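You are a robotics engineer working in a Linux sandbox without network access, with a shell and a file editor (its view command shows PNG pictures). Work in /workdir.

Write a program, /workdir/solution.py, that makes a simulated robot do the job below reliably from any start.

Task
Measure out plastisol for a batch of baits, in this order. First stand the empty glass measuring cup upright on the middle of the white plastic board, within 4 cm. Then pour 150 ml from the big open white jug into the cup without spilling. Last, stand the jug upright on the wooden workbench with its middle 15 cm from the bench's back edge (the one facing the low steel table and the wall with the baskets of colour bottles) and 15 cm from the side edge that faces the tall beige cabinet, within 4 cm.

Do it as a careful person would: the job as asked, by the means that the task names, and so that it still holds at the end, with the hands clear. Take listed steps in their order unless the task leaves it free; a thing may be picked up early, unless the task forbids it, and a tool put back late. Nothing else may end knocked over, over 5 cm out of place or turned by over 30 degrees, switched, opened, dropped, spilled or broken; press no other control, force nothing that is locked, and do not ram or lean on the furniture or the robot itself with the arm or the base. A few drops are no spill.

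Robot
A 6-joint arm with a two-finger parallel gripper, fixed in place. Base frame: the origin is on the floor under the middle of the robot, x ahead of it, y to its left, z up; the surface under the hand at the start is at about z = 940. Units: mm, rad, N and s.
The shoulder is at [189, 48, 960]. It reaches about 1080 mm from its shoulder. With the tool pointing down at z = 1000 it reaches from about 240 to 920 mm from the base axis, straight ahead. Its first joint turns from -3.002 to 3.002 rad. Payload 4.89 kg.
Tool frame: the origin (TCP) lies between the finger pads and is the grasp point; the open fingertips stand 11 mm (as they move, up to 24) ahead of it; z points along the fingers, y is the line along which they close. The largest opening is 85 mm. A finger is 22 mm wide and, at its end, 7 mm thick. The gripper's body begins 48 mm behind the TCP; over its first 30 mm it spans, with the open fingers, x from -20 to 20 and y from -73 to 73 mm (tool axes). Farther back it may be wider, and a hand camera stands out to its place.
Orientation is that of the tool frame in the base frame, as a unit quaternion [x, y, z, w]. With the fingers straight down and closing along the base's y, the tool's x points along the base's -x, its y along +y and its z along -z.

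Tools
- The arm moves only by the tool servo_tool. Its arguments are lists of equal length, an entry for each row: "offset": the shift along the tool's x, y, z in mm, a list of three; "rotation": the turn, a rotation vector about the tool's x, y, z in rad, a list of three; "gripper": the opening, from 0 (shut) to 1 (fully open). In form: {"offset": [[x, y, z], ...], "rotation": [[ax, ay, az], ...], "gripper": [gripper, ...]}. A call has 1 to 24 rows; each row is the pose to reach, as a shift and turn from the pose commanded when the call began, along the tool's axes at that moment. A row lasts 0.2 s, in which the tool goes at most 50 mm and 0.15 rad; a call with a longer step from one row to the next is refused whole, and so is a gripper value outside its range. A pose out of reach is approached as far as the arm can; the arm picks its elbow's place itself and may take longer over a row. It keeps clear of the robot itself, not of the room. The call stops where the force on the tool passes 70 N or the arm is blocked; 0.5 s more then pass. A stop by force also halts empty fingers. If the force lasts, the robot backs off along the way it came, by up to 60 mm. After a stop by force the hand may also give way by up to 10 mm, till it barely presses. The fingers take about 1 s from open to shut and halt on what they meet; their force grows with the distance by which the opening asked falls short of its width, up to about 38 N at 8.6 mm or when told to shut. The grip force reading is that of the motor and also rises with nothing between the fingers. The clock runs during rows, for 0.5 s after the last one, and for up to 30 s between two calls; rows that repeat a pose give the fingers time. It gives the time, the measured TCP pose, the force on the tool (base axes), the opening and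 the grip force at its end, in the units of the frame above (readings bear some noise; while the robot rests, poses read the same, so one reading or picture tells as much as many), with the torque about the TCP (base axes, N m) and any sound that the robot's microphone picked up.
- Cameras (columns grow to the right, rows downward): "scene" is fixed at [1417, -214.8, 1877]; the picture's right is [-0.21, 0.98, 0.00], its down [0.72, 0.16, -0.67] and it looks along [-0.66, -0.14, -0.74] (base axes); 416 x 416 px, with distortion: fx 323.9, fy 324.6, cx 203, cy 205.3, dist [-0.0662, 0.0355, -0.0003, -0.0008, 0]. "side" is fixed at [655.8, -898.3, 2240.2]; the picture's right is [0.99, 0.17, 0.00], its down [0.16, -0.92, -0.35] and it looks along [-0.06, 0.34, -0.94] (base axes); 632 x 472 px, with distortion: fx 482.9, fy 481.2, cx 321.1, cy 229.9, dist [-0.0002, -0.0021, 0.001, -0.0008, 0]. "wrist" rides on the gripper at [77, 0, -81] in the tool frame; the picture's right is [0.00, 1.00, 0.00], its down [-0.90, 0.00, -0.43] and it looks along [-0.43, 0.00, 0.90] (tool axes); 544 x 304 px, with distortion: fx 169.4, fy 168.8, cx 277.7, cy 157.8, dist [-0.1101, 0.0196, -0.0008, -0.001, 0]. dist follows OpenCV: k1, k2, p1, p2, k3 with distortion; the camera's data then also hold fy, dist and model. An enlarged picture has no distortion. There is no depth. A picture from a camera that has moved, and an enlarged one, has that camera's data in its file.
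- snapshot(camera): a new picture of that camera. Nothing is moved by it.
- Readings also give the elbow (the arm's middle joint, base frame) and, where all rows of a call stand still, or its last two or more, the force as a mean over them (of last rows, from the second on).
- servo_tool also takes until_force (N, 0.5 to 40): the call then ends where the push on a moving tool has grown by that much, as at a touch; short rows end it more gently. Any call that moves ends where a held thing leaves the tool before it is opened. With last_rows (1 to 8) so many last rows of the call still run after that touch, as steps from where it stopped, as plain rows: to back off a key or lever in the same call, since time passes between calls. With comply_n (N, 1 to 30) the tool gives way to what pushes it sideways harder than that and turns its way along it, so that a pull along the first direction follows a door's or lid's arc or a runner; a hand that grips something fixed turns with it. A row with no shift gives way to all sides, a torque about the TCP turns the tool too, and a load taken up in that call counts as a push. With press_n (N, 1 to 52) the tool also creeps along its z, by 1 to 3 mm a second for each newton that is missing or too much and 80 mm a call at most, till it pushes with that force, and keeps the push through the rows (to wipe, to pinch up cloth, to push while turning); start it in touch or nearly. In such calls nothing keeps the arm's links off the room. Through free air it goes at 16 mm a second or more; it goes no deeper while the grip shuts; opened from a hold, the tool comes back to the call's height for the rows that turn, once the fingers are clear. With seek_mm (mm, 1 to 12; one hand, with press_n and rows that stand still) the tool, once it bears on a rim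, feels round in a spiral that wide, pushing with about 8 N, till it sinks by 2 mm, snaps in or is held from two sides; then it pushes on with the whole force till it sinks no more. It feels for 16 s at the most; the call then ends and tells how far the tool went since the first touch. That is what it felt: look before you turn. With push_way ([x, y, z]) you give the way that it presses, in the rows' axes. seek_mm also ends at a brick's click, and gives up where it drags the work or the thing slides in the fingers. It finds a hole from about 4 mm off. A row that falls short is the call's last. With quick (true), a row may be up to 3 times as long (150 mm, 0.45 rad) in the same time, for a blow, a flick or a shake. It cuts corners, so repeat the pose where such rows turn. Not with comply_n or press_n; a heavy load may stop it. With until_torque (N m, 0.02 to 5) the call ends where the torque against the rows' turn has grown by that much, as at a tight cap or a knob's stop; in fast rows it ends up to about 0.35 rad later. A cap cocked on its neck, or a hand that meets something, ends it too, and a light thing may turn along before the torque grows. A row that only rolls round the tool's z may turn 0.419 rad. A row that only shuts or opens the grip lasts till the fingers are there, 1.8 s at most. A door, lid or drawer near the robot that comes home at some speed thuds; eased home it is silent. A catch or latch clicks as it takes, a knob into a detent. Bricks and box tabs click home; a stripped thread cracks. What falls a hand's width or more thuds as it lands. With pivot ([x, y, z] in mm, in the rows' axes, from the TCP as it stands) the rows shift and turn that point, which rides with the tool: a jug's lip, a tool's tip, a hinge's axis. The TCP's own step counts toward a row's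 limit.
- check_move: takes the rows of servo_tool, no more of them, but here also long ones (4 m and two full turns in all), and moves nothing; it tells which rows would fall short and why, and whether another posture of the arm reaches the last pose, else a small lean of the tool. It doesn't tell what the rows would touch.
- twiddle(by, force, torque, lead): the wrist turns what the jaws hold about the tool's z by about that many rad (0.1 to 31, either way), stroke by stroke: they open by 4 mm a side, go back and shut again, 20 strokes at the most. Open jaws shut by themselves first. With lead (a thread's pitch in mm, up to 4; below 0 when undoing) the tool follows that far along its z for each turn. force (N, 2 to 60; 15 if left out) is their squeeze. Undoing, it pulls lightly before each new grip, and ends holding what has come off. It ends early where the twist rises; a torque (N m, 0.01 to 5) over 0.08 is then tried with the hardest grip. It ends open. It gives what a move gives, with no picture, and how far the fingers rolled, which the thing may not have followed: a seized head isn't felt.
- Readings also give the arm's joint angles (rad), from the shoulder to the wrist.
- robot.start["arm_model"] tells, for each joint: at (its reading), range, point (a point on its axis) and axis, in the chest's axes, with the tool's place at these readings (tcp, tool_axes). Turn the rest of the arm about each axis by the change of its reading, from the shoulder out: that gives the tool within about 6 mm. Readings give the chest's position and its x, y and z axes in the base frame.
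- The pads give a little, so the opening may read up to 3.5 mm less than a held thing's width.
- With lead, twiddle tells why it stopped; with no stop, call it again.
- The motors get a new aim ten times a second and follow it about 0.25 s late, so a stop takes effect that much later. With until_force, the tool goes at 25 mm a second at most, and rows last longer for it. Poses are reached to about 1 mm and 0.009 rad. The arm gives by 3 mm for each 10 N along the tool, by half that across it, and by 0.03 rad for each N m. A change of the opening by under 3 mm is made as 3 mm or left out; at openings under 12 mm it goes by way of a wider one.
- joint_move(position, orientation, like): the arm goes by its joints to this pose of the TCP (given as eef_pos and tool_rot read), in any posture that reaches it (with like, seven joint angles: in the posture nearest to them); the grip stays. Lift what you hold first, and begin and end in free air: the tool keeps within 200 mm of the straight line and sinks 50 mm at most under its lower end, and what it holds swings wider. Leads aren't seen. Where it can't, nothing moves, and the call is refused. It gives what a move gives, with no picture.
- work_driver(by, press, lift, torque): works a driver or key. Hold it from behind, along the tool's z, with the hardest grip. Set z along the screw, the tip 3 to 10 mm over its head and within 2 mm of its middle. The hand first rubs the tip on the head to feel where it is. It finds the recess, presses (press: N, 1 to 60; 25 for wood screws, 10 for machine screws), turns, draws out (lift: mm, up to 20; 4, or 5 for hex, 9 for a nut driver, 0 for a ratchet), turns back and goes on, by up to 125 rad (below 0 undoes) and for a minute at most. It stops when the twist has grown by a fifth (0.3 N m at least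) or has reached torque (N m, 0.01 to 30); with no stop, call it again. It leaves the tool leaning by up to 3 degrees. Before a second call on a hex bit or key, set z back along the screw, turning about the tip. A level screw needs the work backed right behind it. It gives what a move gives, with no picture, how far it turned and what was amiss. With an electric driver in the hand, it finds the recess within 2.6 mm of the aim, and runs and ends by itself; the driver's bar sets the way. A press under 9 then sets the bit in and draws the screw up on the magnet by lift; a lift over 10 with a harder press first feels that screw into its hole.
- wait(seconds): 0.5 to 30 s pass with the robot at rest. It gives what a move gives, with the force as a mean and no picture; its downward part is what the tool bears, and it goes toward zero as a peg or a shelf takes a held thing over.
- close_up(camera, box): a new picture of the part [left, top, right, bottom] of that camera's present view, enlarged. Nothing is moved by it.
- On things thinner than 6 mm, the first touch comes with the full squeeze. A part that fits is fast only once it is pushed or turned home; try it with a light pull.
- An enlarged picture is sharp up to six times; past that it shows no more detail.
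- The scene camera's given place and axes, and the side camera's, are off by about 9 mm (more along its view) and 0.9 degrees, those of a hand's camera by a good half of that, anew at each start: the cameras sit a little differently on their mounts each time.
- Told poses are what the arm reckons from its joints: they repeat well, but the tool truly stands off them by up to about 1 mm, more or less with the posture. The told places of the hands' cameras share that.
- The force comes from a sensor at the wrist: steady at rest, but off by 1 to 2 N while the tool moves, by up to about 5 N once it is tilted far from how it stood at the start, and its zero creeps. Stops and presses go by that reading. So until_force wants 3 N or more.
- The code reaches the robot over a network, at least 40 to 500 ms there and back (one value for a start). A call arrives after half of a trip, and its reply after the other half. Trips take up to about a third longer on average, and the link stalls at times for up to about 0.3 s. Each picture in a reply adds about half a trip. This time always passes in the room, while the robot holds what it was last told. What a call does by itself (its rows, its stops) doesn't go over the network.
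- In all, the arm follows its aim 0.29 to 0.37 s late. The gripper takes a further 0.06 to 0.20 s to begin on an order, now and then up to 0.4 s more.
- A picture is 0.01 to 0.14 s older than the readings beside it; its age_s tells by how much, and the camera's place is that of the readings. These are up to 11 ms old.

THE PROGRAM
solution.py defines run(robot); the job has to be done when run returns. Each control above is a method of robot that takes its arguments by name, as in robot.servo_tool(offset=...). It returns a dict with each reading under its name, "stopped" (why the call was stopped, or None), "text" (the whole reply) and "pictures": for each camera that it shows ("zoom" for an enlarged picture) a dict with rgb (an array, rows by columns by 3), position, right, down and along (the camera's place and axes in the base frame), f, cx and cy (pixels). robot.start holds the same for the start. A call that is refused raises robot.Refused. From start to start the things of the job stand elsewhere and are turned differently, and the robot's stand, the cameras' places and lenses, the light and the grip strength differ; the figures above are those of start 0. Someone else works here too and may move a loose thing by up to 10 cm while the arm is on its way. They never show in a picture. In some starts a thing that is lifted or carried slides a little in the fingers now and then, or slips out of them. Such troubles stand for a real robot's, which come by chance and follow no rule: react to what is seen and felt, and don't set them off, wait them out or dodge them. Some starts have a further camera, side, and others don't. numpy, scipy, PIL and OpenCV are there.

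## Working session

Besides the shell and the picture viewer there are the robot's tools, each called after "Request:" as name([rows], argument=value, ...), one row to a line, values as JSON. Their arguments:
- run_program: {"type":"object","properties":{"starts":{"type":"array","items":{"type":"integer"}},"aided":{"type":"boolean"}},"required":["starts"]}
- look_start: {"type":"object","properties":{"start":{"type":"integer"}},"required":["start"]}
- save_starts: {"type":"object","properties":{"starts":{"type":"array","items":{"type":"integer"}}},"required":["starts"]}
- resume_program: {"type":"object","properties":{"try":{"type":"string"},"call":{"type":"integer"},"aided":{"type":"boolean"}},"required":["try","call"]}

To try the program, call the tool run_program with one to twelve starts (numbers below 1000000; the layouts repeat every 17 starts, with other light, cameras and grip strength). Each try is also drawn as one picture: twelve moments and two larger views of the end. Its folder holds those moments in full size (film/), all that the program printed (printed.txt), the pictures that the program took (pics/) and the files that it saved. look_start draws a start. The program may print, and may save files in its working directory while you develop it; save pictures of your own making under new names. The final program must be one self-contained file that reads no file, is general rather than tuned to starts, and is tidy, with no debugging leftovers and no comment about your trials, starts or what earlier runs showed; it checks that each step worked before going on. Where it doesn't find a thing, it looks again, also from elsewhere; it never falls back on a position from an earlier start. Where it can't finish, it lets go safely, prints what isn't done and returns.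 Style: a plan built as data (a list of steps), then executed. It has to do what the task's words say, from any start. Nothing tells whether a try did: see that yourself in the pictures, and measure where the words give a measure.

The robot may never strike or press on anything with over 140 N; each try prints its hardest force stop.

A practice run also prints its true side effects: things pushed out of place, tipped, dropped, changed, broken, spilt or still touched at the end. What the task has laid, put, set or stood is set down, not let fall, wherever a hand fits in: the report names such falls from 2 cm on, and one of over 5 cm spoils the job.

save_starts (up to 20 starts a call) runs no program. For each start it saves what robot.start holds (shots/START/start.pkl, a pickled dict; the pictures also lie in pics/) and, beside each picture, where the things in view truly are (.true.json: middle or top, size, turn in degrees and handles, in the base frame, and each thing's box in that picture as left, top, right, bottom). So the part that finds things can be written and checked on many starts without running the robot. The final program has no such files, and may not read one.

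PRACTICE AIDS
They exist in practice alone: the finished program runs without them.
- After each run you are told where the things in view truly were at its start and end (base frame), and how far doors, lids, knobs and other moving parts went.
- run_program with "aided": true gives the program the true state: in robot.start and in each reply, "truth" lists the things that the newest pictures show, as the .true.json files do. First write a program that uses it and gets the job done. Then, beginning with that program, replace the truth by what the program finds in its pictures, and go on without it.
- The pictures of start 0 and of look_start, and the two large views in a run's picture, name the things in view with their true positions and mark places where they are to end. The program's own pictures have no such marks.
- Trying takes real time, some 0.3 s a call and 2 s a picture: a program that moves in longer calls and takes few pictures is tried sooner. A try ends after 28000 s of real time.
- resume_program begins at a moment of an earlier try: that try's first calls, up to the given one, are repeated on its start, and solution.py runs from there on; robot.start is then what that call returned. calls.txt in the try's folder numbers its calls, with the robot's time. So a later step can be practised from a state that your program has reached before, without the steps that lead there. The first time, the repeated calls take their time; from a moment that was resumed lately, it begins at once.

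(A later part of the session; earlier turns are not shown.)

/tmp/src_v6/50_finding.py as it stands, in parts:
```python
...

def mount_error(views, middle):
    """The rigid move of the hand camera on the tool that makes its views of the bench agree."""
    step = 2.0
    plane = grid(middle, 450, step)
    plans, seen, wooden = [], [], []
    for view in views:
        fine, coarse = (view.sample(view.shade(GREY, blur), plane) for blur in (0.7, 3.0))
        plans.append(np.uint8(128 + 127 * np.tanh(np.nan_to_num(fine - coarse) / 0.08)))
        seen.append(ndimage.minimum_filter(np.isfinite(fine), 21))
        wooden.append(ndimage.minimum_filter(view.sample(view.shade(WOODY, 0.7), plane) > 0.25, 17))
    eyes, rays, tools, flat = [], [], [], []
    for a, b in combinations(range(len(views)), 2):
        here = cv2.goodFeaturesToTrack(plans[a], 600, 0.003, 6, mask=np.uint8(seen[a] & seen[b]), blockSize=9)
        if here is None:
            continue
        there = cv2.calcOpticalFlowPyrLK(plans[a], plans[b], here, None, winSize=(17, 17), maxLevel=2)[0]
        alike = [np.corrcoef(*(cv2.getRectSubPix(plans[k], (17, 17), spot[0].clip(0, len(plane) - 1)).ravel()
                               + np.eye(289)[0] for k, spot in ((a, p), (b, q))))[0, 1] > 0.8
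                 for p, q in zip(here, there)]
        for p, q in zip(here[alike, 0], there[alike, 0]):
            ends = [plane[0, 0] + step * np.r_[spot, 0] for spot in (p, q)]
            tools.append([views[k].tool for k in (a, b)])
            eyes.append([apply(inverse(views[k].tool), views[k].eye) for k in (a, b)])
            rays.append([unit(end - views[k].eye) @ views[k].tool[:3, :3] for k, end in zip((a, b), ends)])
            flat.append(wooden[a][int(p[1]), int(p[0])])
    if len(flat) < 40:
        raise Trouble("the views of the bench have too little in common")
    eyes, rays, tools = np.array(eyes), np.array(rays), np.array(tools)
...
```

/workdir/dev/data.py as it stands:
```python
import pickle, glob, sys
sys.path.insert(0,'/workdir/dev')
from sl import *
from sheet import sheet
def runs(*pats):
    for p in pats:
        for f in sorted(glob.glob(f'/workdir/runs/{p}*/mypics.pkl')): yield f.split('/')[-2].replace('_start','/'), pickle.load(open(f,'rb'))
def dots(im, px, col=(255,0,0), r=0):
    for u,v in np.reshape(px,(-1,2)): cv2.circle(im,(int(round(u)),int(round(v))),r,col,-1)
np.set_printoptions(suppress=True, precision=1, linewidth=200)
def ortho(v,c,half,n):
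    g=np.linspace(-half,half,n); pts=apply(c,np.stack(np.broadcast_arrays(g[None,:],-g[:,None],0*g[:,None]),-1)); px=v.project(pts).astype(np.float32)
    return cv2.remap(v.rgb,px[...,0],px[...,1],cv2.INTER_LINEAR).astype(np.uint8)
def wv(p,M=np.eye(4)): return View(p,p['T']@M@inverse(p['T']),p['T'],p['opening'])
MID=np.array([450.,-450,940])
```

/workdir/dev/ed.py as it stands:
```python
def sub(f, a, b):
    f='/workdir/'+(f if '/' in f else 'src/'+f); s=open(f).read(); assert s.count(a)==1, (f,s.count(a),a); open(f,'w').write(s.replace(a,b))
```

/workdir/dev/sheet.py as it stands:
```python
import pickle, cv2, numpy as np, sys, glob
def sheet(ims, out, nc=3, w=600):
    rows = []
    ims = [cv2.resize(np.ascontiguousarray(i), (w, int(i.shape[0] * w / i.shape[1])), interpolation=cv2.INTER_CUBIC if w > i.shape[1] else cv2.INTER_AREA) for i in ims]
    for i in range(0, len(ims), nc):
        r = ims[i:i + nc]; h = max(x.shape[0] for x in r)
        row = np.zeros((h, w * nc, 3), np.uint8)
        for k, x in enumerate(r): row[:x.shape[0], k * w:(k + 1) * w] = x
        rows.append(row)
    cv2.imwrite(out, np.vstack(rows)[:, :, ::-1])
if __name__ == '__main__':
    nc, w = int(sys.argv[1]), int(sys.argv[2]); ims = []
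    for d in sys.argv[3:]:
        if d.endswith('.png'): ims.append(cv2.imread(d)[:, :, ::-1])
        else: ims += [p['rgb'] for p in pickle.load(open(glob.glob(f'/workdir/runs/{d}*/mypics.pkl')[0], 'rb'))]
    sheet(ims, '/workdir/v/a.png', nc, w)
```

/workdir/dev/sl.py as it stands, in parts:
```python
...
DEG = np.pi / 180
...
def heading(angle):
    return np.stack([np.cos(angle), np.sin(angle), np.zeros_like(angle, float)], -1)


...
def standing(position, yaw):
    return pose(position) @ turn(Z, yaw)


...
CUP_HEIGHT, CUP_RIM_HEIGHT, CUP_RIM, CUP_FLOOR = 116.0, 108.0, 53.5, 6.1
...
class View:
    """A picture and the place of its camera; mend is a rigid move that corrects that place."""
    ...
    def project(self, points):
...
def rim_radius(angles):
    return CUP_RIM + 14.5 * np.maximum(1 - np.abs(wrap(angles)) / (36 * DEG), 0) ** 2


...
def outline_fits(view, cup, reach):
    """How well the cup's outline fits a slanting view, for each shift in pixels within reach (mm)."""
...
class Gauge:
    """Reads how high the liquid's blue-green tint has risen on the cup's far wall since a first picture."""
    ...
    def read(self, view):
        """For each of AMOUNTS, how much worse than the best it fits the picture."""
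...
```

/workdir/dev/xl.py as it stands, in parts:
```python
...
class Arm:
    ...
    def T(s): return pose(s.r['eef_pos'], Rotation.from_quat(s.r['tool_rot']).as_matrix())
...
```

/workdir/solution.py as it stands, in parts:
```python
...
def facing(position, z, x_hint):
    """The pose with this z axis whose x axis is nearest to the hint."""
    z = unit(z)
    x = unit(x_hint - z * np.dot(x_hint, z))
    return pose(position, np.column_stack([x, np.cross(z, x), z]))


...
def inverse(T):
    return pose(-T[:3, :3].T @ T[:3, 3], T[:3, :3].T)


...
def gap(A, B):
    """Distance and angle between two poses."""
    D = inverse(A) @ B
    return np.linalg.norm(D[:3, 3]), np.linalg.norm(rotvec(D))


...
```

Request:
resume_program(try="080_start247", call=117)

```text
start 247: the program ran to its end; ended at 170 s after 12 calls; force stops 0; side effects: none; picture: runs/081_start247/film.png
truly, at the start (base frame, mm): measuring cup middle [270.0, -450.0, 998.0], turned 0.0 degrees; white board top [680.0, -322.0, 950.0], turned 0.0 degrees; plastisol jug middle [370.0, -281.0, 1084.0], turned 165.0 degrees; workbench top top [670.0, -580.0, 940.0], turned 0.0 degrees; brown stonefly middle [342.0, -650.0, 947.0], turned 170.0 degrees; black stonefly middle [301.0, -695.0, 947.0], turned 55.0 degrees; brown stonefly middle [384.0, -658.0, 947.0], turned 150.0 degrees
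truly, at the end (base frame, mm): measuring cup middle [683.0, -330.0, 1009.0], turned 99.0 degrees; white board top [680.0, -322.0, 950.0], turned 0.0 degrees; plastisol jug middle [333.0, -357.0, 1084.0], turned -135.0 degrees; workbench top top [670.0, -580.0, 940.0], turned 0.0 degrees; plastic board middle [680.0, -322.0, 945.0], turned 0.0 degrees; olive grub middle [608.0, -593.0, 949.0], turned 3.0 degrees; olive grub middle [674.0, -588.0, 949.0], turned 3.0 degrees; lime stonefly middle [510.0, -595.0, 948.0]; olive grub middle [606.0, -612.0, 949.0], turned 2.0 degrees; olive grub middle [674.0, -607.0, 949.0], turned 0.0 degrees; olive grub middle [607.0, -632.0, 949.0], turned 4.0 degrees; lime stonefly middle [507.0, -626.0, 948.0]; olive grub middle [674.0, -627.0, 949.0], turned 3.0 degrees; olive grub middle [603.0, -652.0, 949.0], turned 1.0 degrees; olive grub middle [673.0, -647.0, 949.0], turned 1.0 degrees; lime stonefly middle [507.0, -654.0, 948.0]
```

```bash
cd /workdir; cp /tmp/final_v6.py solution.py; ls runs/081*/pics
```

```text
142_scene.json
142_scene.png
143_wrist.json
143_wrist.png
155_zoom.json
155_zoom.png
```

View /workdir/runs/081_start247/pics/155_zoom.png

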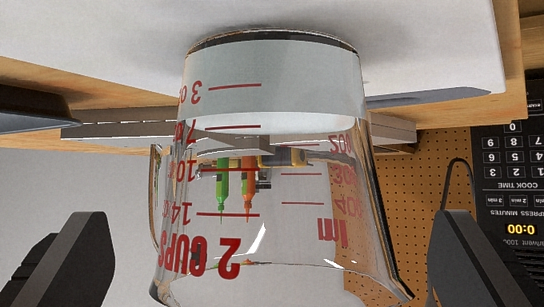

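```bash
cd /workdir; python - <<'E'
import cv2,numpy as np
im=cv2.imread('runs/081_start247/pics/155_zoom.png')
c=im[20:230,170:390][::-1,::-1]; cv2.imwrite('v/z.png',cv2.resize(c,None,fx=4,fy=4,interpolation=cv2.INTER_CUBIC))
p=im[:,245:258].mean(1)[:,::-1]
for r in list(range(34,44))+list(range(82,89))+list(range(109,130))+list(range(166,173)): print(r,p[r].round(),end='; ')
E
diff /tmp/src_v4/60_gauge.py src/60_gauge.py; diff /tmp/src_v4/35_things.py src/35_things.py;  diff /tmp/src_v4/80_pour.py src/80_pour.py; ls dev; ls -d runs/06* runs/07[0-2]*
```

```text
34 [47. 42. 38.]; 35 [42. 38. 35.]; 36 [41. 38. 35.]; 37 [40. 38. 35.]; 38 [39. 37. 35.]; 39 [35. 35. 32.]; 40 [ 97. 100.  97.]; 41 [145. 150. 147.]; 42 [131. 137. 134.]; 43 [132. 137. 134.]; 82 [145. 143. 141.]; 83 [149. 127. 126.]; 84 [108.  61.  60.]; 85 [105.  50.  48.]; 86 [131.  95.  94.]; 87 [155. 144. 142.]; 88 [139. 141. 137.]; 109 [137. 141. 138.]; 110 [133. 137. 135.]; 111 [131. 134. 133.]; 112 [181. 184. 183.]; 113 [200. 202. 203.]; 114 [194. 197. 197.]; 115 [196. 199. 200.]; 116 [198. 202. 202.]; 117 [198. 203. 203.]; 118 [198. 202. 203.]; 119 [199. 202. 203.]; 120 [199. 203. 203.]; 121 [200. 203. 203.]; 122 [199. 202. 203.]; 123 [202. 203. 203.]; 124 [224. 213. 213.]; 125 [133.  96.  96.]; 126 [76. 22. 21.]; 127 [113.  70.  69.]; 128 [216. 199. 197.]; 129 [203. 201. 199.]; 166 [127.  63.  37.]; 167 [133.  61.  39.]; 168 [113.  27.  11.]; 169 [104.  11.   1.]; 170 [108.  25.  10.]; 171 [148.  82.  61.]; 172 [141.  88.  64.]; 11a12,17
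> def seeming_floor(view, cup):
>     """Where the cup's floor seems to lie against its outline: lower in a very steep view."""
>     x, y, z = view.eye - cup[:3, 3]
>     return apply(cup, (CUP_FLOOR - np.interp(z / np.hypot(x, y), [1.5, 2.3], [0, 3])) * Z)
> 
> 
46c52
<         floor, levels = apply(cup, CUP_FLOOR * Z), self.LEVELS[:, None, None]
---
>         floor, levels = seeming_floor(view, cup), self.LEVELS[:, None, None]
4c4
< CUP_HEIGHT, CUP_RIM_HEIGHT, CUP_RIM, CUP_FLOOR = 116.0, 108.0, 53.5, 5.6
---
> CUP_HEIGHT, CUP_RIM_HEIGHT, CUP_RIM, CUP_FLOOR = 116.0, 108.0, 53.5, 6.1
8a9,10
> # A fallen jug's frame lies in its middle, with x towards its mouth. This is the jug's own frame in it.
> FALLEN = turn(Y, np.pi / 2) @ pose(-JUG_HEIGHT / 2 * Z)
7c7
<     LAG = 0.55
---
>     SWELL_LAG, STOP_LAG = 0.55, 0.4
55c55
<         self.advance(self.hand.time - 0.85 + self.LAG)
---
>         self.advance(self.hand.time - 0.85 + self.SWELL_LAG)
71c71
<             left = self.then + self.flow.seconds_until(TARGET_ML) - self.now - self.LAG
---
>             left = self.then + self.flow.seconds_until(TARGET_ML) - self.now - self.STOP_LAG
87c87
<         self.advance(self.now + self.LAG)
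---
>         self.advance(self.now + self.STOP_LAG)
an14.py
an30.py
an39.py
an8.py
b1.py
b2.py
b3.py
base.py
d1.py
d10.py
d2.py
d3.py
d4.py
d5.py
d6.py
d7.py
d8.py
d9.py
data.py
ds.pkl
ds.py
e1.py
e10.py
e11.py
e12.py
e13.py
e14.py
e15.py
e16.py
e17.py
e18.py
e19.py
e2.py
e20.py
e21.py
e3.py
e4.py
e5.py
e6.py
e7.py
e8.py
e9.py
ed.py
f1.py
f2.py
f3.py
fake.py
fit8.py
fit9.py
g1.py
g2.py
h1.py
kin.py
last.py
lib.py
lim.pkl
lim2.pkl
mk.py
mm.pkl
n2.py
n3.py
n4.py
near.py
near2.py
ng.py
nw.pkl
old_arm.py
pick.py
plot.py
prof.py
r1.py
r2.py
r3.py
s1.py
s2.py
sheet.py
sl.py
stub.py
surv.py
surveys.pkl
t1.py
t2.py
t3.py
t4.py
t5.py
t6.py
t7.py
t8.py
true.json
v1.py
v10.py
v11.py
v2.py
v3.py
v4.py
v5.py
v6.py
v7.py
v8.py
v9.py
w1.py
w10.py
w2.py
w3.py
w4.py
w5.py
w6.py
w7.py
w8.py
w9.py
x.py
xl.py
runs/060_start200
runs/061_start200
runs/062_start201
runs/063_start202
runs/064_start203
runs/065_start204
runs/066_start205
runs/067_start206
runs/068_start207
runs/069_start208
runs/070_start209
runs/071_start210
runs/072_start211
```

View /workdir/v/z.png

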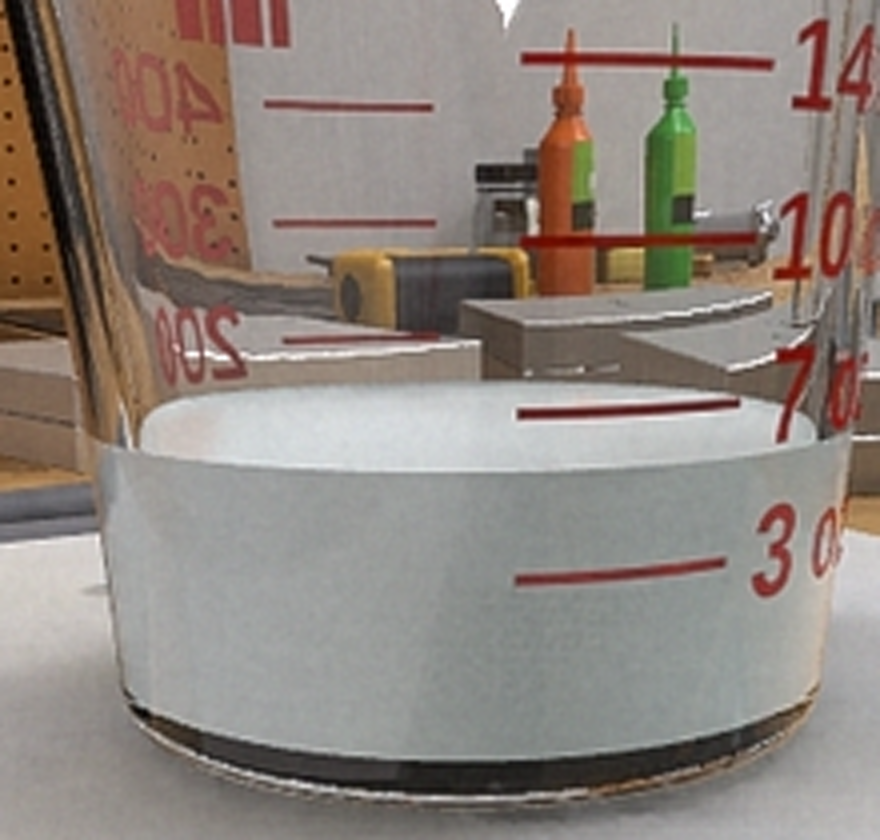

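```bash
cd /workdir/dev; ls -t *.py | head -12; cat n4.py; cat > n5.py <<'E'
from data import *
import json,re
def load(f): return View(dict(json.load(open(f)),rgb=cv2.imread(f[:-4]+'png')[:,:,::-1]))
ims=[]
for run,(x,y,a) in {'080_start247':(683,-330,99),'059_start211':(660,-313,-11),'080_start243':(728,-412,-58)}.items():
    d='/workdir/runs/'+run; sc=json.load(open(d+'/pics/000_scene.json'))['position']
    fs=[f for f in sorted(glob.glob(d+'/pics/*_zoom.json')) if np.allclose(json.load(open(f))['position'],sc,atol=1)]
    vs=[load(f) for f in fs]; vs=[v for v in vs if abs(v.focal[0]-vs[-1].focal[0])<1]
    cup=standing(np.r_[x,y,951]+19*heading(a*DEG),a*DEG); g=Gauge(vs[0],cup,0)
    e=vs[0].eye-cup[:3,3]; print(run,'tan %.2f'%(e[2]/np.hypot(*e[:2])),[int(Gauge.AMOUNTS[g.read(v).argmin()]) for v in vs[1:]])
    fits=outline_fits(vs[0],cup,45); off=np.array(np.unravel_index(np.argmax(fits),fits.shape))[::-1]-len(fits)//2
    for v in (vs[0],vs[-1]):
        im=np.ascontiguousarray(v.rgb.astype(np.uint8)); k=760/im.shape[1]; im=cv2.resize(im,None,fx=k,fy=k,interpolation=cv2.INTER_CUBIC)
        def dots(px,c):
            for p in px: cv2.circle(im,tuple(np.int32((p+.5)*k-.5)),1,c,-1)
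        an=np.arange(0,360,6)*DEG
        dots(v.project(cup[:3,3]+rim_radius(an-a*DEG)[:,None]*heading(an)+CUP_RIM_HEIGHT*Z)+off,(255,0,0)); dots(v.project(cup[:3,3]+42.5*heading(an))+off,(0,160,0))
        dots(g.pixels[::-1,np.argmin(abs(Gauge.AMOUNTS-150))].T[::4],(0,0,255)); ims.append(im)
sheet(ims[:4],'/workdir/v/n.png',2,760)
E
python n5.py
```

```text
sl.py
d10.py
near2.py
f2.py
d9.py
f3.py
d8.py
f1.py
h1.py
n4.py
n3.py
n2.py
import sl, inspect
from data import *
D=pickle.load(open('ds.pkl','rb')); T2=dict(zip('212 213 214 216 217 218 219 220 221 222 223'.split(),[144,152,128,144,145,138,151,146,137,136,153]))
src=inspect.getsource(sl.outline_fits)
def ev(tag):
    R=[]
    for n,(F,cup,t) in D.items():
        v=View(F[0]); g=Gauge(v,cup,0); R.append((np.arcsin(unit(v.eye-cup[:3,3])[2])/DEG,g.AMOUNTS[g.read(View(F[-1])).argmin()]-(t or T2[n])))
    R=np.array(R); print(tag,' | '.join('el%d-%d n%d %.1f sd %.1f'%(a,b,m.sum(),R[m,1].mean(),R[m,1].std()) for a,b in((30,44),(44,56),(56,70),(30,70)) for m in [(R[:,0]>=a)&(R[:,0]<b)]))
for w in (sys.argv[1:] or ['(1, 1, 0.6, 0.6, 1)','(1, 1, 0.6, 0.6, 0)','(1, 0, 0.6, 0.6, 0)','(0, 1, 0.6, 0.6, 0.3)','(1, 1, 0.6, 0.6, 3)']):
    exec(src.replace('(1, 1, 0.6, 0.6, 1)',w),sl.__dict__); ev(w)
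080_start247 tan 2.44 [-41, -41, -41, 5, 46, 72, 101, 126, 142, 149, 155, 162, 156]
059_start211 tan 1.31 [-41, -41, 29, 47, 80, 97, 124, 129, 131, 136, 143]
080_start243 tan 1.56 [-41, -41, 23, 61, 103, 129, 133]
```

View /workdir/v/n.png

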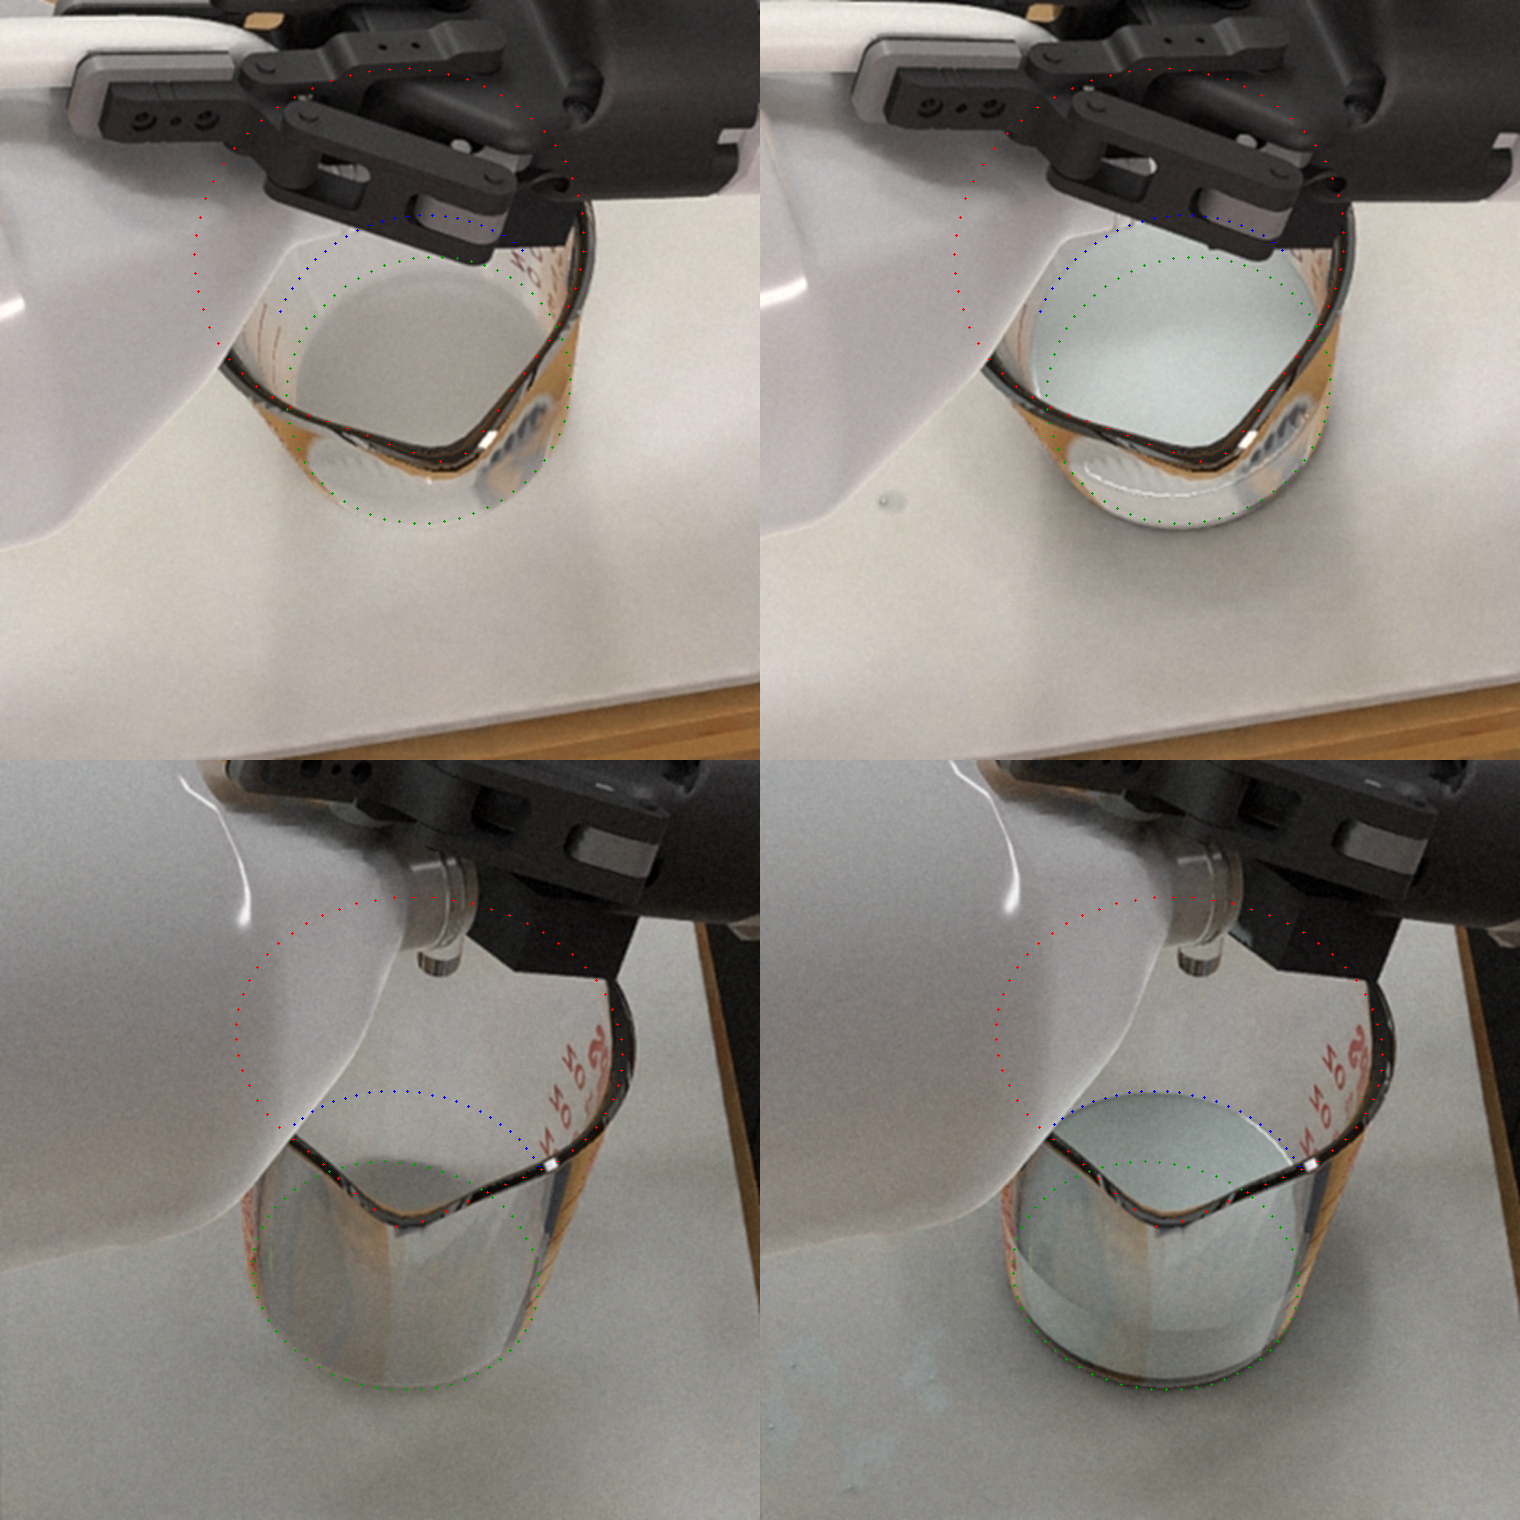

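```bash
cd /workdir; python - <<'E'
import sys; sys.path.insert(0,'dev')
from ed import sub
sub('50_finding.py','''        alike = [np.corrcoef(*(cv2.getRectSubPix(plans[k], (17, 17), spot[0].clip(0, len(plane) - 1)).ravel()
                               + np.eye(289)[0] for k, spot in ((a, p), (b, q))))[0, 1] > 0.8
                 for p, q in zip(here, there)]
''','''        alike = [cv2.matchTemplate(patch(plans[b], q), patch(plans[a], p), cv2.TM_CCOEFF_NORMED)[0, 0] > 0.8
                 for p, q in zip(here[:, 0], there[:, 0])]
''')
sub('50_finding.py','''def mount_error(views, middle):''','''def patch(image, spot):
    return cv2.getRectSubPix(image, (17, 17), spot.clip(0, len(image) - 1))


def mount_error(views, middle):''')
E
./mk.sh; awk 'length>110{print FILENAME": "FNR}' src/*.py
cat > /tmp/cmp.py <<'E'
import sys,glob,json,cv2,numpy as np,warnings
sys.path[:0]=['/tmp','/workdir']; sys.dont_write_bytecode=True
import final_v6 as A, solution as B
for d in sorted(glob.glob('/workdir/runs/080_*')):
    fs=[f for f in sorted(glob.glob(d+'/pics/*_wrist.json')) if '/000_' not in f][:3]; r=[]
    for M in (A,B):
        vs=[]
        for f in fs:
            p=dict(json.load(open(f)),rgb=cv2.imread(f[:-4]+'png')[:,:,::-1]); v=M.View(p); vs.append(M.View(p,tool=v.camera@M.inverse(M.facing([77,0,-81],[-0.43,0,0.903],M.Y)),opening=85))
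        with warnings.catch_warnings(record=True) as w:
            warnings.simplefilter('always'); r.append(M.mount_error(vs,M.WORK_AREA))
    print(d[-3:],np.round(A.gap(np.eye(4),r[0]),4),np.round(A.gap(*r),4),len(w))
E
python /tmp/cmp.py; cp solution.py /tmp/final_v7.py
```

```text
236 [4.0564 0.0117] [0. 0.] 0
237 [1.56689e+01 1.41000e-02] [0. 0.] 0
238 [6.478  0.0087] [0. 0.] 0
239 [4.9845 0.005 ] [0. 0.] 0
240 [4.3827 0.0158] [0. 0.] 0
241 [1.22134e+01 6.10000e-03] [0. 0.] 0
242 [5.7147 0.0139] [0.0024 0.    ] 0
243 [5.888e+00 2.500e-03] [0. 0.] 0
244 [6.3553e+00 4.8000e-03] [0. 0.] 0
245 [1.27117e+01 6.80000e-03] [0. 0.] 0
246 [6.68   0.0133] [0. 0.] 0
247 [1.75   0.0033] [0. 0.] 0
```

Request:
run_program(starts=[248,249,250,251,252,253,254,255,256,257,258,259])

```text
start 248: the program ran to its end; ended at 204 s after 109 calls; force stops 0; side effects: none; picture: runs/082_start248/film.png
truly, at the start (base frame, mm): measuring cup middle [370.0, -500.0, 998.0], turned 0.0 degrees; white board top [780.0, -372.0, 950.0], turned 0.0 degrees; plastisol jug middle [461.0, -325.0, 1084.0], turned 4.0 degrees; workbench top top [770.0, -630.0, 940.0], turned 0.0 degrees
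truly, at the end (base frame, mm): measuring cup middle [787.0, -368.0, 1009.0], turned -142.0 degrees; white board top [780.0, -372.0, 950.0], turned 0.0 degrees; plastisol jug middle [438.0, -404.0, 1084.0], turned -164.0 degrees; workbench top top [770.0, -630.0, 940.0], turned 0.0 degrees
Done: about 147 ml poured; the cup stands 4 mm and the jug 4 mm from their places.

start 249: the program ran to its end; ended at 384 s after 275 calls; force stops 0; side effects: jug tipped; spilled 131 ml or g; jug was dropped, not set down; something was spilt; picture: runs/082_start249/film.png
truly, at the start (base frame, mm): measuring cup middle [320.0, -500.0, 998.0], turned 0.0 degrees; white board top [730.0, -372.0, 950.0], turned 0.0 degrees; plastisol jug middle [381.0, -339.0, 1084.0], turned -82.0 degrees; workbench top top [720.0, -630.0, 940.0], turned 0.0 degrees
truly, at the end (base frame, mm): measuring cup middle [735.0, -364.0, 1009.0], turned -101.0 degrees; white board top [730.0, -372.0, 950.0], turned 0.0 degrees; plastisol jug middle [508.0, -485.0, 1020.0], turned 52.0 degrees; workbench top top [720.0, -630.0, 940.0], turned 0.0 degrees; plastic board middle [730.0, -372.0, 945.0], turned 0.0 degrees; olive grub middle [658.0, -643.0, 949.0], turned 3.0 degrees; olive grub middle [724.0, -638.0, 949.0], turned 3.0 degrees
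Could not stand the jug 15 cm from the bench's back and side edges: stopped in row 9: the held thing left the tool; the commanded pose is now the measured one.
Could not stand the jug 15 cm from the bench's back and side edges: the jug has been moved.
Could not stand the jug 15 cm from the bench's back and side edges: the jug is not where it was.
Could not stand the fallen jug up again: the jug is not to be seen.
Could not stand the fallen jug up again: the jug is not to be seen.
Could not stand the fallen jug up again: the jug is not to be seen.
Could not stand the fallen jug up again: the jug is not to be seen.
Could not stand the fallen jug up again: the jug is not to be seen.
Not done: find the bench, the board, the cup and the jug; stand the fallen jug up again; stand the jug 15 cm from the bench's back and side edges; check both places and take the hand away. The cup holds about 147 ml.

start 250: the program ran to its end; ended at 167 s after 120 calls; force stops 0; side effects: none; picture: runs/082_start250/film.png
truly, at the start (base frame, mm): measuring cup middle [270.0, -450.0, 998.0], turned 0.0 degrees; white board top [680.0, -322.0, 950.0], turned 0.0 degrees; plastisol jug middle [369.0, -292.0, 1084.0], turned -2.0 degrees; workbench top top [670.0, -580.0, 940.0], turned 0.0 degrees
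truly, at the end (base frame, mm): measuring cup middle [678.0, -311.0, 1009.0], turned -88.0 degrees; white board top [680.0, -322.0, 950.0], turned 0.0 degrees; plastisol jug middle [330.0, -356.0, 1084.0], turned -135.0 degrees; workbench top top [670.0, -580.0, 940.0], turned 0.0 degrees; plastic board middle [680.0, -322.0, 945.0], turned 0.0 degrees
Done: about 148 ml poured; the cup stands 3 mm and the jug 2 mm from their places.

start 251: the program ran to its end; ended at 171 s after 121 calls; force stops 0; side effects: none; picture: runs/082_start251/film.png
truly, at the start (base frame, mm): measuring cup middle [320.0, -450.0, 998.0], turned 0.0 degrees; white board top [730.0, -322.0, 950.0], turned 0.0 degrees; plastisol jug middle [395.0, -292.0, 1084.0], turned -98.0 degrees; workbench top top [720.0, -580.0, 940.0], turned 0.0 degrees; black stonefly middle [339.0, -656.0, 947.0], turned 50.0 degrees; black stonefly middle [351.0, -695.0, 947.0], turned 55.0 degrees
truly, at the end (base frame, mm): measuring cup middle [734.0, -316.0, 1009.0], turned -102.0 degrees; white board top [730.0, -322.0, 950.0], turned 0.0 degrees; plastisol jug middle [388.0, -353.0, 1084.0], turned -150.0 degrees; workbench top top [720.0, -580.0, 940.0], turned 0.0 degrees
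Done: about 148 ml poured; the cup stands 6 mm and the jug 5 mm from their places.

start 252: the program ran to its end; ended at 209 s after 137 calls; force stops 0; side effects: none; picture: runs/082_start252/film.png
truly, at the start (base frame, mm): measuring cup middle [270.0, -500.0, 998.0], turned 0.0 degrees; white board top [680.0, -372.0, 950.0], turned 0.0 degrees; plastisol jug middle [261.0, -323.0, 1084.0], turned -10.0 degrees; workbench top top [670.0, -630.0, 940.0], turned 0.0 degrees
truly, at the end (base frame, mm): measuring cup middle [686.0, -370.0, 1009.0], turned -135.0 degrees; white board top [680.0, -372.0, 950.0], turned 0.0 degrees; plastisol jug middle [331.0, -407.0, 1084.0], turned -150.0 degrees; workbench top top [670.0, -630.0, 940.0], turned 0.0 degrees; plastic board middle [680.0, -372.0, 945.0], turned 0.0 degrees
Could not bring the jug over the cup: stopped in row 5: the held thing left the tool; the commanded pose is now the measured one.
Done: about 148 ml poured; the cup stands 8 mm and the jug 5 mm from their places.

start 253: the program ran to its end; ended at 193 s after 136 calls; force stops 0; side effects: none; picture: runs/082_start253/film.png
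truly, at the start (base frame, mm): measuring cup middle [370.0, -500.0, 998.0], turned 0.0 degrees; white board top [780.0, -372.0, 950.0], turned 0.0 degrees; plastisol jug middle [424.0, -345.0, 1084.0], turned 83.0 degrees; workbench top top [770.0, -630.0, 940.0], turned 0.0 degrees
truly, at the end (base frame, mm): measuring cup middle [788.0, -368.0, 1009.0], turned -136.0 degrees; white board top [780.0, -372.0, 950.0], turned 0.0 degrees; plastisol jug middle [436.0, -406.0, 1084.0], turned -164.0 degrees; workbench top top [770.0, -630.0, 940.0], turned 0.0 degrees
Done: about 160 ml poured; the cup stands 9 mm and the jug 1 mm from their places.

start 254: the program ran to its end; ended at 177 s after 115 calls; force stops 0; side effects: none; picture: runs/082_start254/film.png
truly, at the start (base frame, mm): measuring cup middle [296.0, -515.0, 998.0], turned 0.0 degrees; white board top [730.0, -372.0, 950.0], turned 0.0 degrees; plastisol jug middle [388.0, -343.0, 1084.0], turned -94.0 degrees; workbench top top [720.0, -630.0, 940.0], turned 0.0 degrees
truly, at the end (base frame, mm): measuring cup middle [737.0, -366.0, 1009.0], turned -122.0 degrees; white board top [730.0, -372.0, 950.0], turned 0.0 degrees; plastisol jug middle [382.0, -407.0, 1084.0], turned -165.0 degrees; workbench top top [720.0, -630.0, 940.0], turned 0.0 degrees
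Done: about 148 ml poured; the cup stands 6 mm and the jug 4 mm from their places.

start 255: the program ran to its end; ended at 162 s after 114 calls; force stops 0; side effects: none; picture: runs/082_start255/film.png
truly, at the start (base frame, mm): measuring cup middle [270.0, -500.0, 998.0], turned 0.0 degrees; white board top [680.0, -372.0, 950.0], turned 0.0 degrees; plastisol jug middle [261.0, -314.0, 1084.0], turned 4.0 degrees; workbench top top [670.0, -630.0, 940.0], turned 0.0 degrees
truly, at the end (base frame, mm): measuring cup middle [665.0, -364.0, 1009.0], turned -47.0 degrees; white board top [680.0, -372.0, 950.0], turned 0.0 degrees; plastisol jug middle [338.0, -400.0, 1084.0], turned -135.0 degrees; workbench top top [670.0, -630.0, 940.0], turned 0.0 degrees; plastic board middle [680.0, -372.0, 945.0], turned 0.0 degrees
Done: about 154 ml poured; the cup stands 15 mm and the jug 5 mm from their places.

start 256: the program ran to its end; ended at 219 s after 116 calls; force stops 0; side effects: none; picture: runs/082_start256/film.png
truly, at the start (base frame, mm): measuring cup middle [320.0, -500.0, 998.0], turned 0.0 degrees; white board top [730.0, -372.0, 950.0], turned 0.0 degrees; plastisol jug middle [400.0, -326.0, 1084.0], turned -15.0 degrees; workbench top top [720.0, -630.0, 940.0], turned 0.0 degrees
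truly, at the end (base frame, mm): measuring cup middle [741.0, -373.0, 1009.0], turned -157.0 degrees; white board top [730.0, -372.0, 950.0], turned 0.0 degrees; plastisol jug middle [386.0, -405.0, 1084.0], turned -165.0 degrees; workbench top top [720.0, -630.0, 940.0], turned 0.0 degrees
Done: about 147 ml poured; the cup stands 10 mm and the jug 2 mm from their places.

start 257: the program ran to its end; ended at 187 s after 133 calls; force stops 0; side effects: none; picture: runs/082_start257/film.png
truly, at the start (base frame, mm): measuring cup middle [370.0, -500.0, 998.0], turned 0.0 degrees; white board top [780.0, -372.0, 950.0], turned 0.0 degrees; plastisol jug middle [387.0, -324.0, 1084.0], turned 7.0 degrees; workbench top top [770.0, -630.0, 940.0], turned 0.0 degrees
truly, at the end (base frame, mm): measuring cup middle [787.0, -368.0, 1009.0], turned -138.0 degrees; white board top [780.0, -372.0, 950.0], turned 0.0 degrees; plastisol jug middle [427.0, -406.0, 1084.0], turned -166.0 degrees; workbench top top [770.0, -630.0, 940.0], turned 0.0 degrees
Could not bring the jug over the cup: stopped in row 17: the held thing left the tool; the commanded pose is now the measured one.
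Done: about 147 ml poured; the cup stands 6 mm and the jug 8 mm from their places.

start 258: the program ran to its end; ended at 204 s after 129 calls; force stops 0; side effects: none; picture: runs/082_start258/film.png
truly, at the start (base frame, mm): measuring cup middle [370.0, -550.0, 998.0], turned 0.0 degrees; white board top [780.0, -422.0, 950.0], turned 0.0 degrees; plastisol jug middle [394.0, -376.0, 1084.0], turned 7.0 degrees; workbench top top [770.0, -680.0, 940.0], turned 0.0 degrees
truly, at the end (base frame, mm): measuring cup middle [784.0, -415.0, 1009.0], turned -104.0 degrees; white board top [780.0, -422.0, 950.0], turned 0.0 degrees; plastisol jug middle [434.0, -455.0, 1084.0], turned -180.0 degrees; workbench top top [770.0, -680.0, 940.0], turned 0.0 degrees
Done: about 150 ml poured; the cup stands 6 mm and the jug 2 mm from their places.

start 259: the program ran to its end; ended at 187 s after 133 calls; force stops 0; side effects: none; picture: runs/082_start259/film.png
truly, at the start (base frame, mm): measuring cup middle [370.0, -500.0, 998.0], turned 0.0 degrees; white board top [780.0, -372.0, 950.0], turned 0.0 degrees; plastisol jug middle [364.0, -325.0, 1084.0], turned -77.0 degrees; workbench top top [770.0, -630.0, 940.0], turned 0.0 degrees; parts cabinet row seven fourth drawer middle [-283.0, -514.0, 1487.0], slid to 0.0 (shut 0.0, open 112.0); parts cabinet row seven fifth drawer middle [-283.0, -444.0, 1487.0], slid to -0.0 (shut 0.0, open 112.0); parts cabinet row six fourth drawer middle [-283.0, -514.0, 1549.0], slid to 0.0 (shut 0.0, open 112.0); parts cabinet row six fifth drawer middle [-283.0, -444.0, 1549.0], slid to 0.0 (shut 0.0, open 112.0)
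truly, at the end (base frame, mm): measuring cup middle [781.0, -365.0, 1009.0], turned -83.0 degrees; white board top [780.0, -372.0, 950.0], turned 0.0 degrees; plastisol jug middle [429.0, -406.0, 1084.0], turned -165.0 degrees; workbench top top [770.0, -630.0, 940.0], turned 0.0 degrees
truly, parts that move: parts cabinet row seven fourth drawer slides from 0 (shut) to 112 (open) mm: 0 at the start, 0 to 0 on the way, 0 at the end; parts cabinet row seven fifth drawer slides from 0 (shut) to 112 (open) mm: -0 at the start, -0 to -0 on the way, -0 at the end; parts cabinet row six fourth drawer slides from 0 (shut) to 112 (open) mm: 0 at the start, 0 to 0 on the way, 0 at the end; parts cabinet row six fifth drawer slides from 0 (shut) to 112 (open) mm: 0 at the start, 0 to 0 on the way, 0 at the end
Could not bring the jug over the cup: stopped in row 9: the held thing left the tool; the commanded pose is now the measured one.
Done: about 147 ml poured; the cup stands 7 mm and the jug 6 mm from their places.
```

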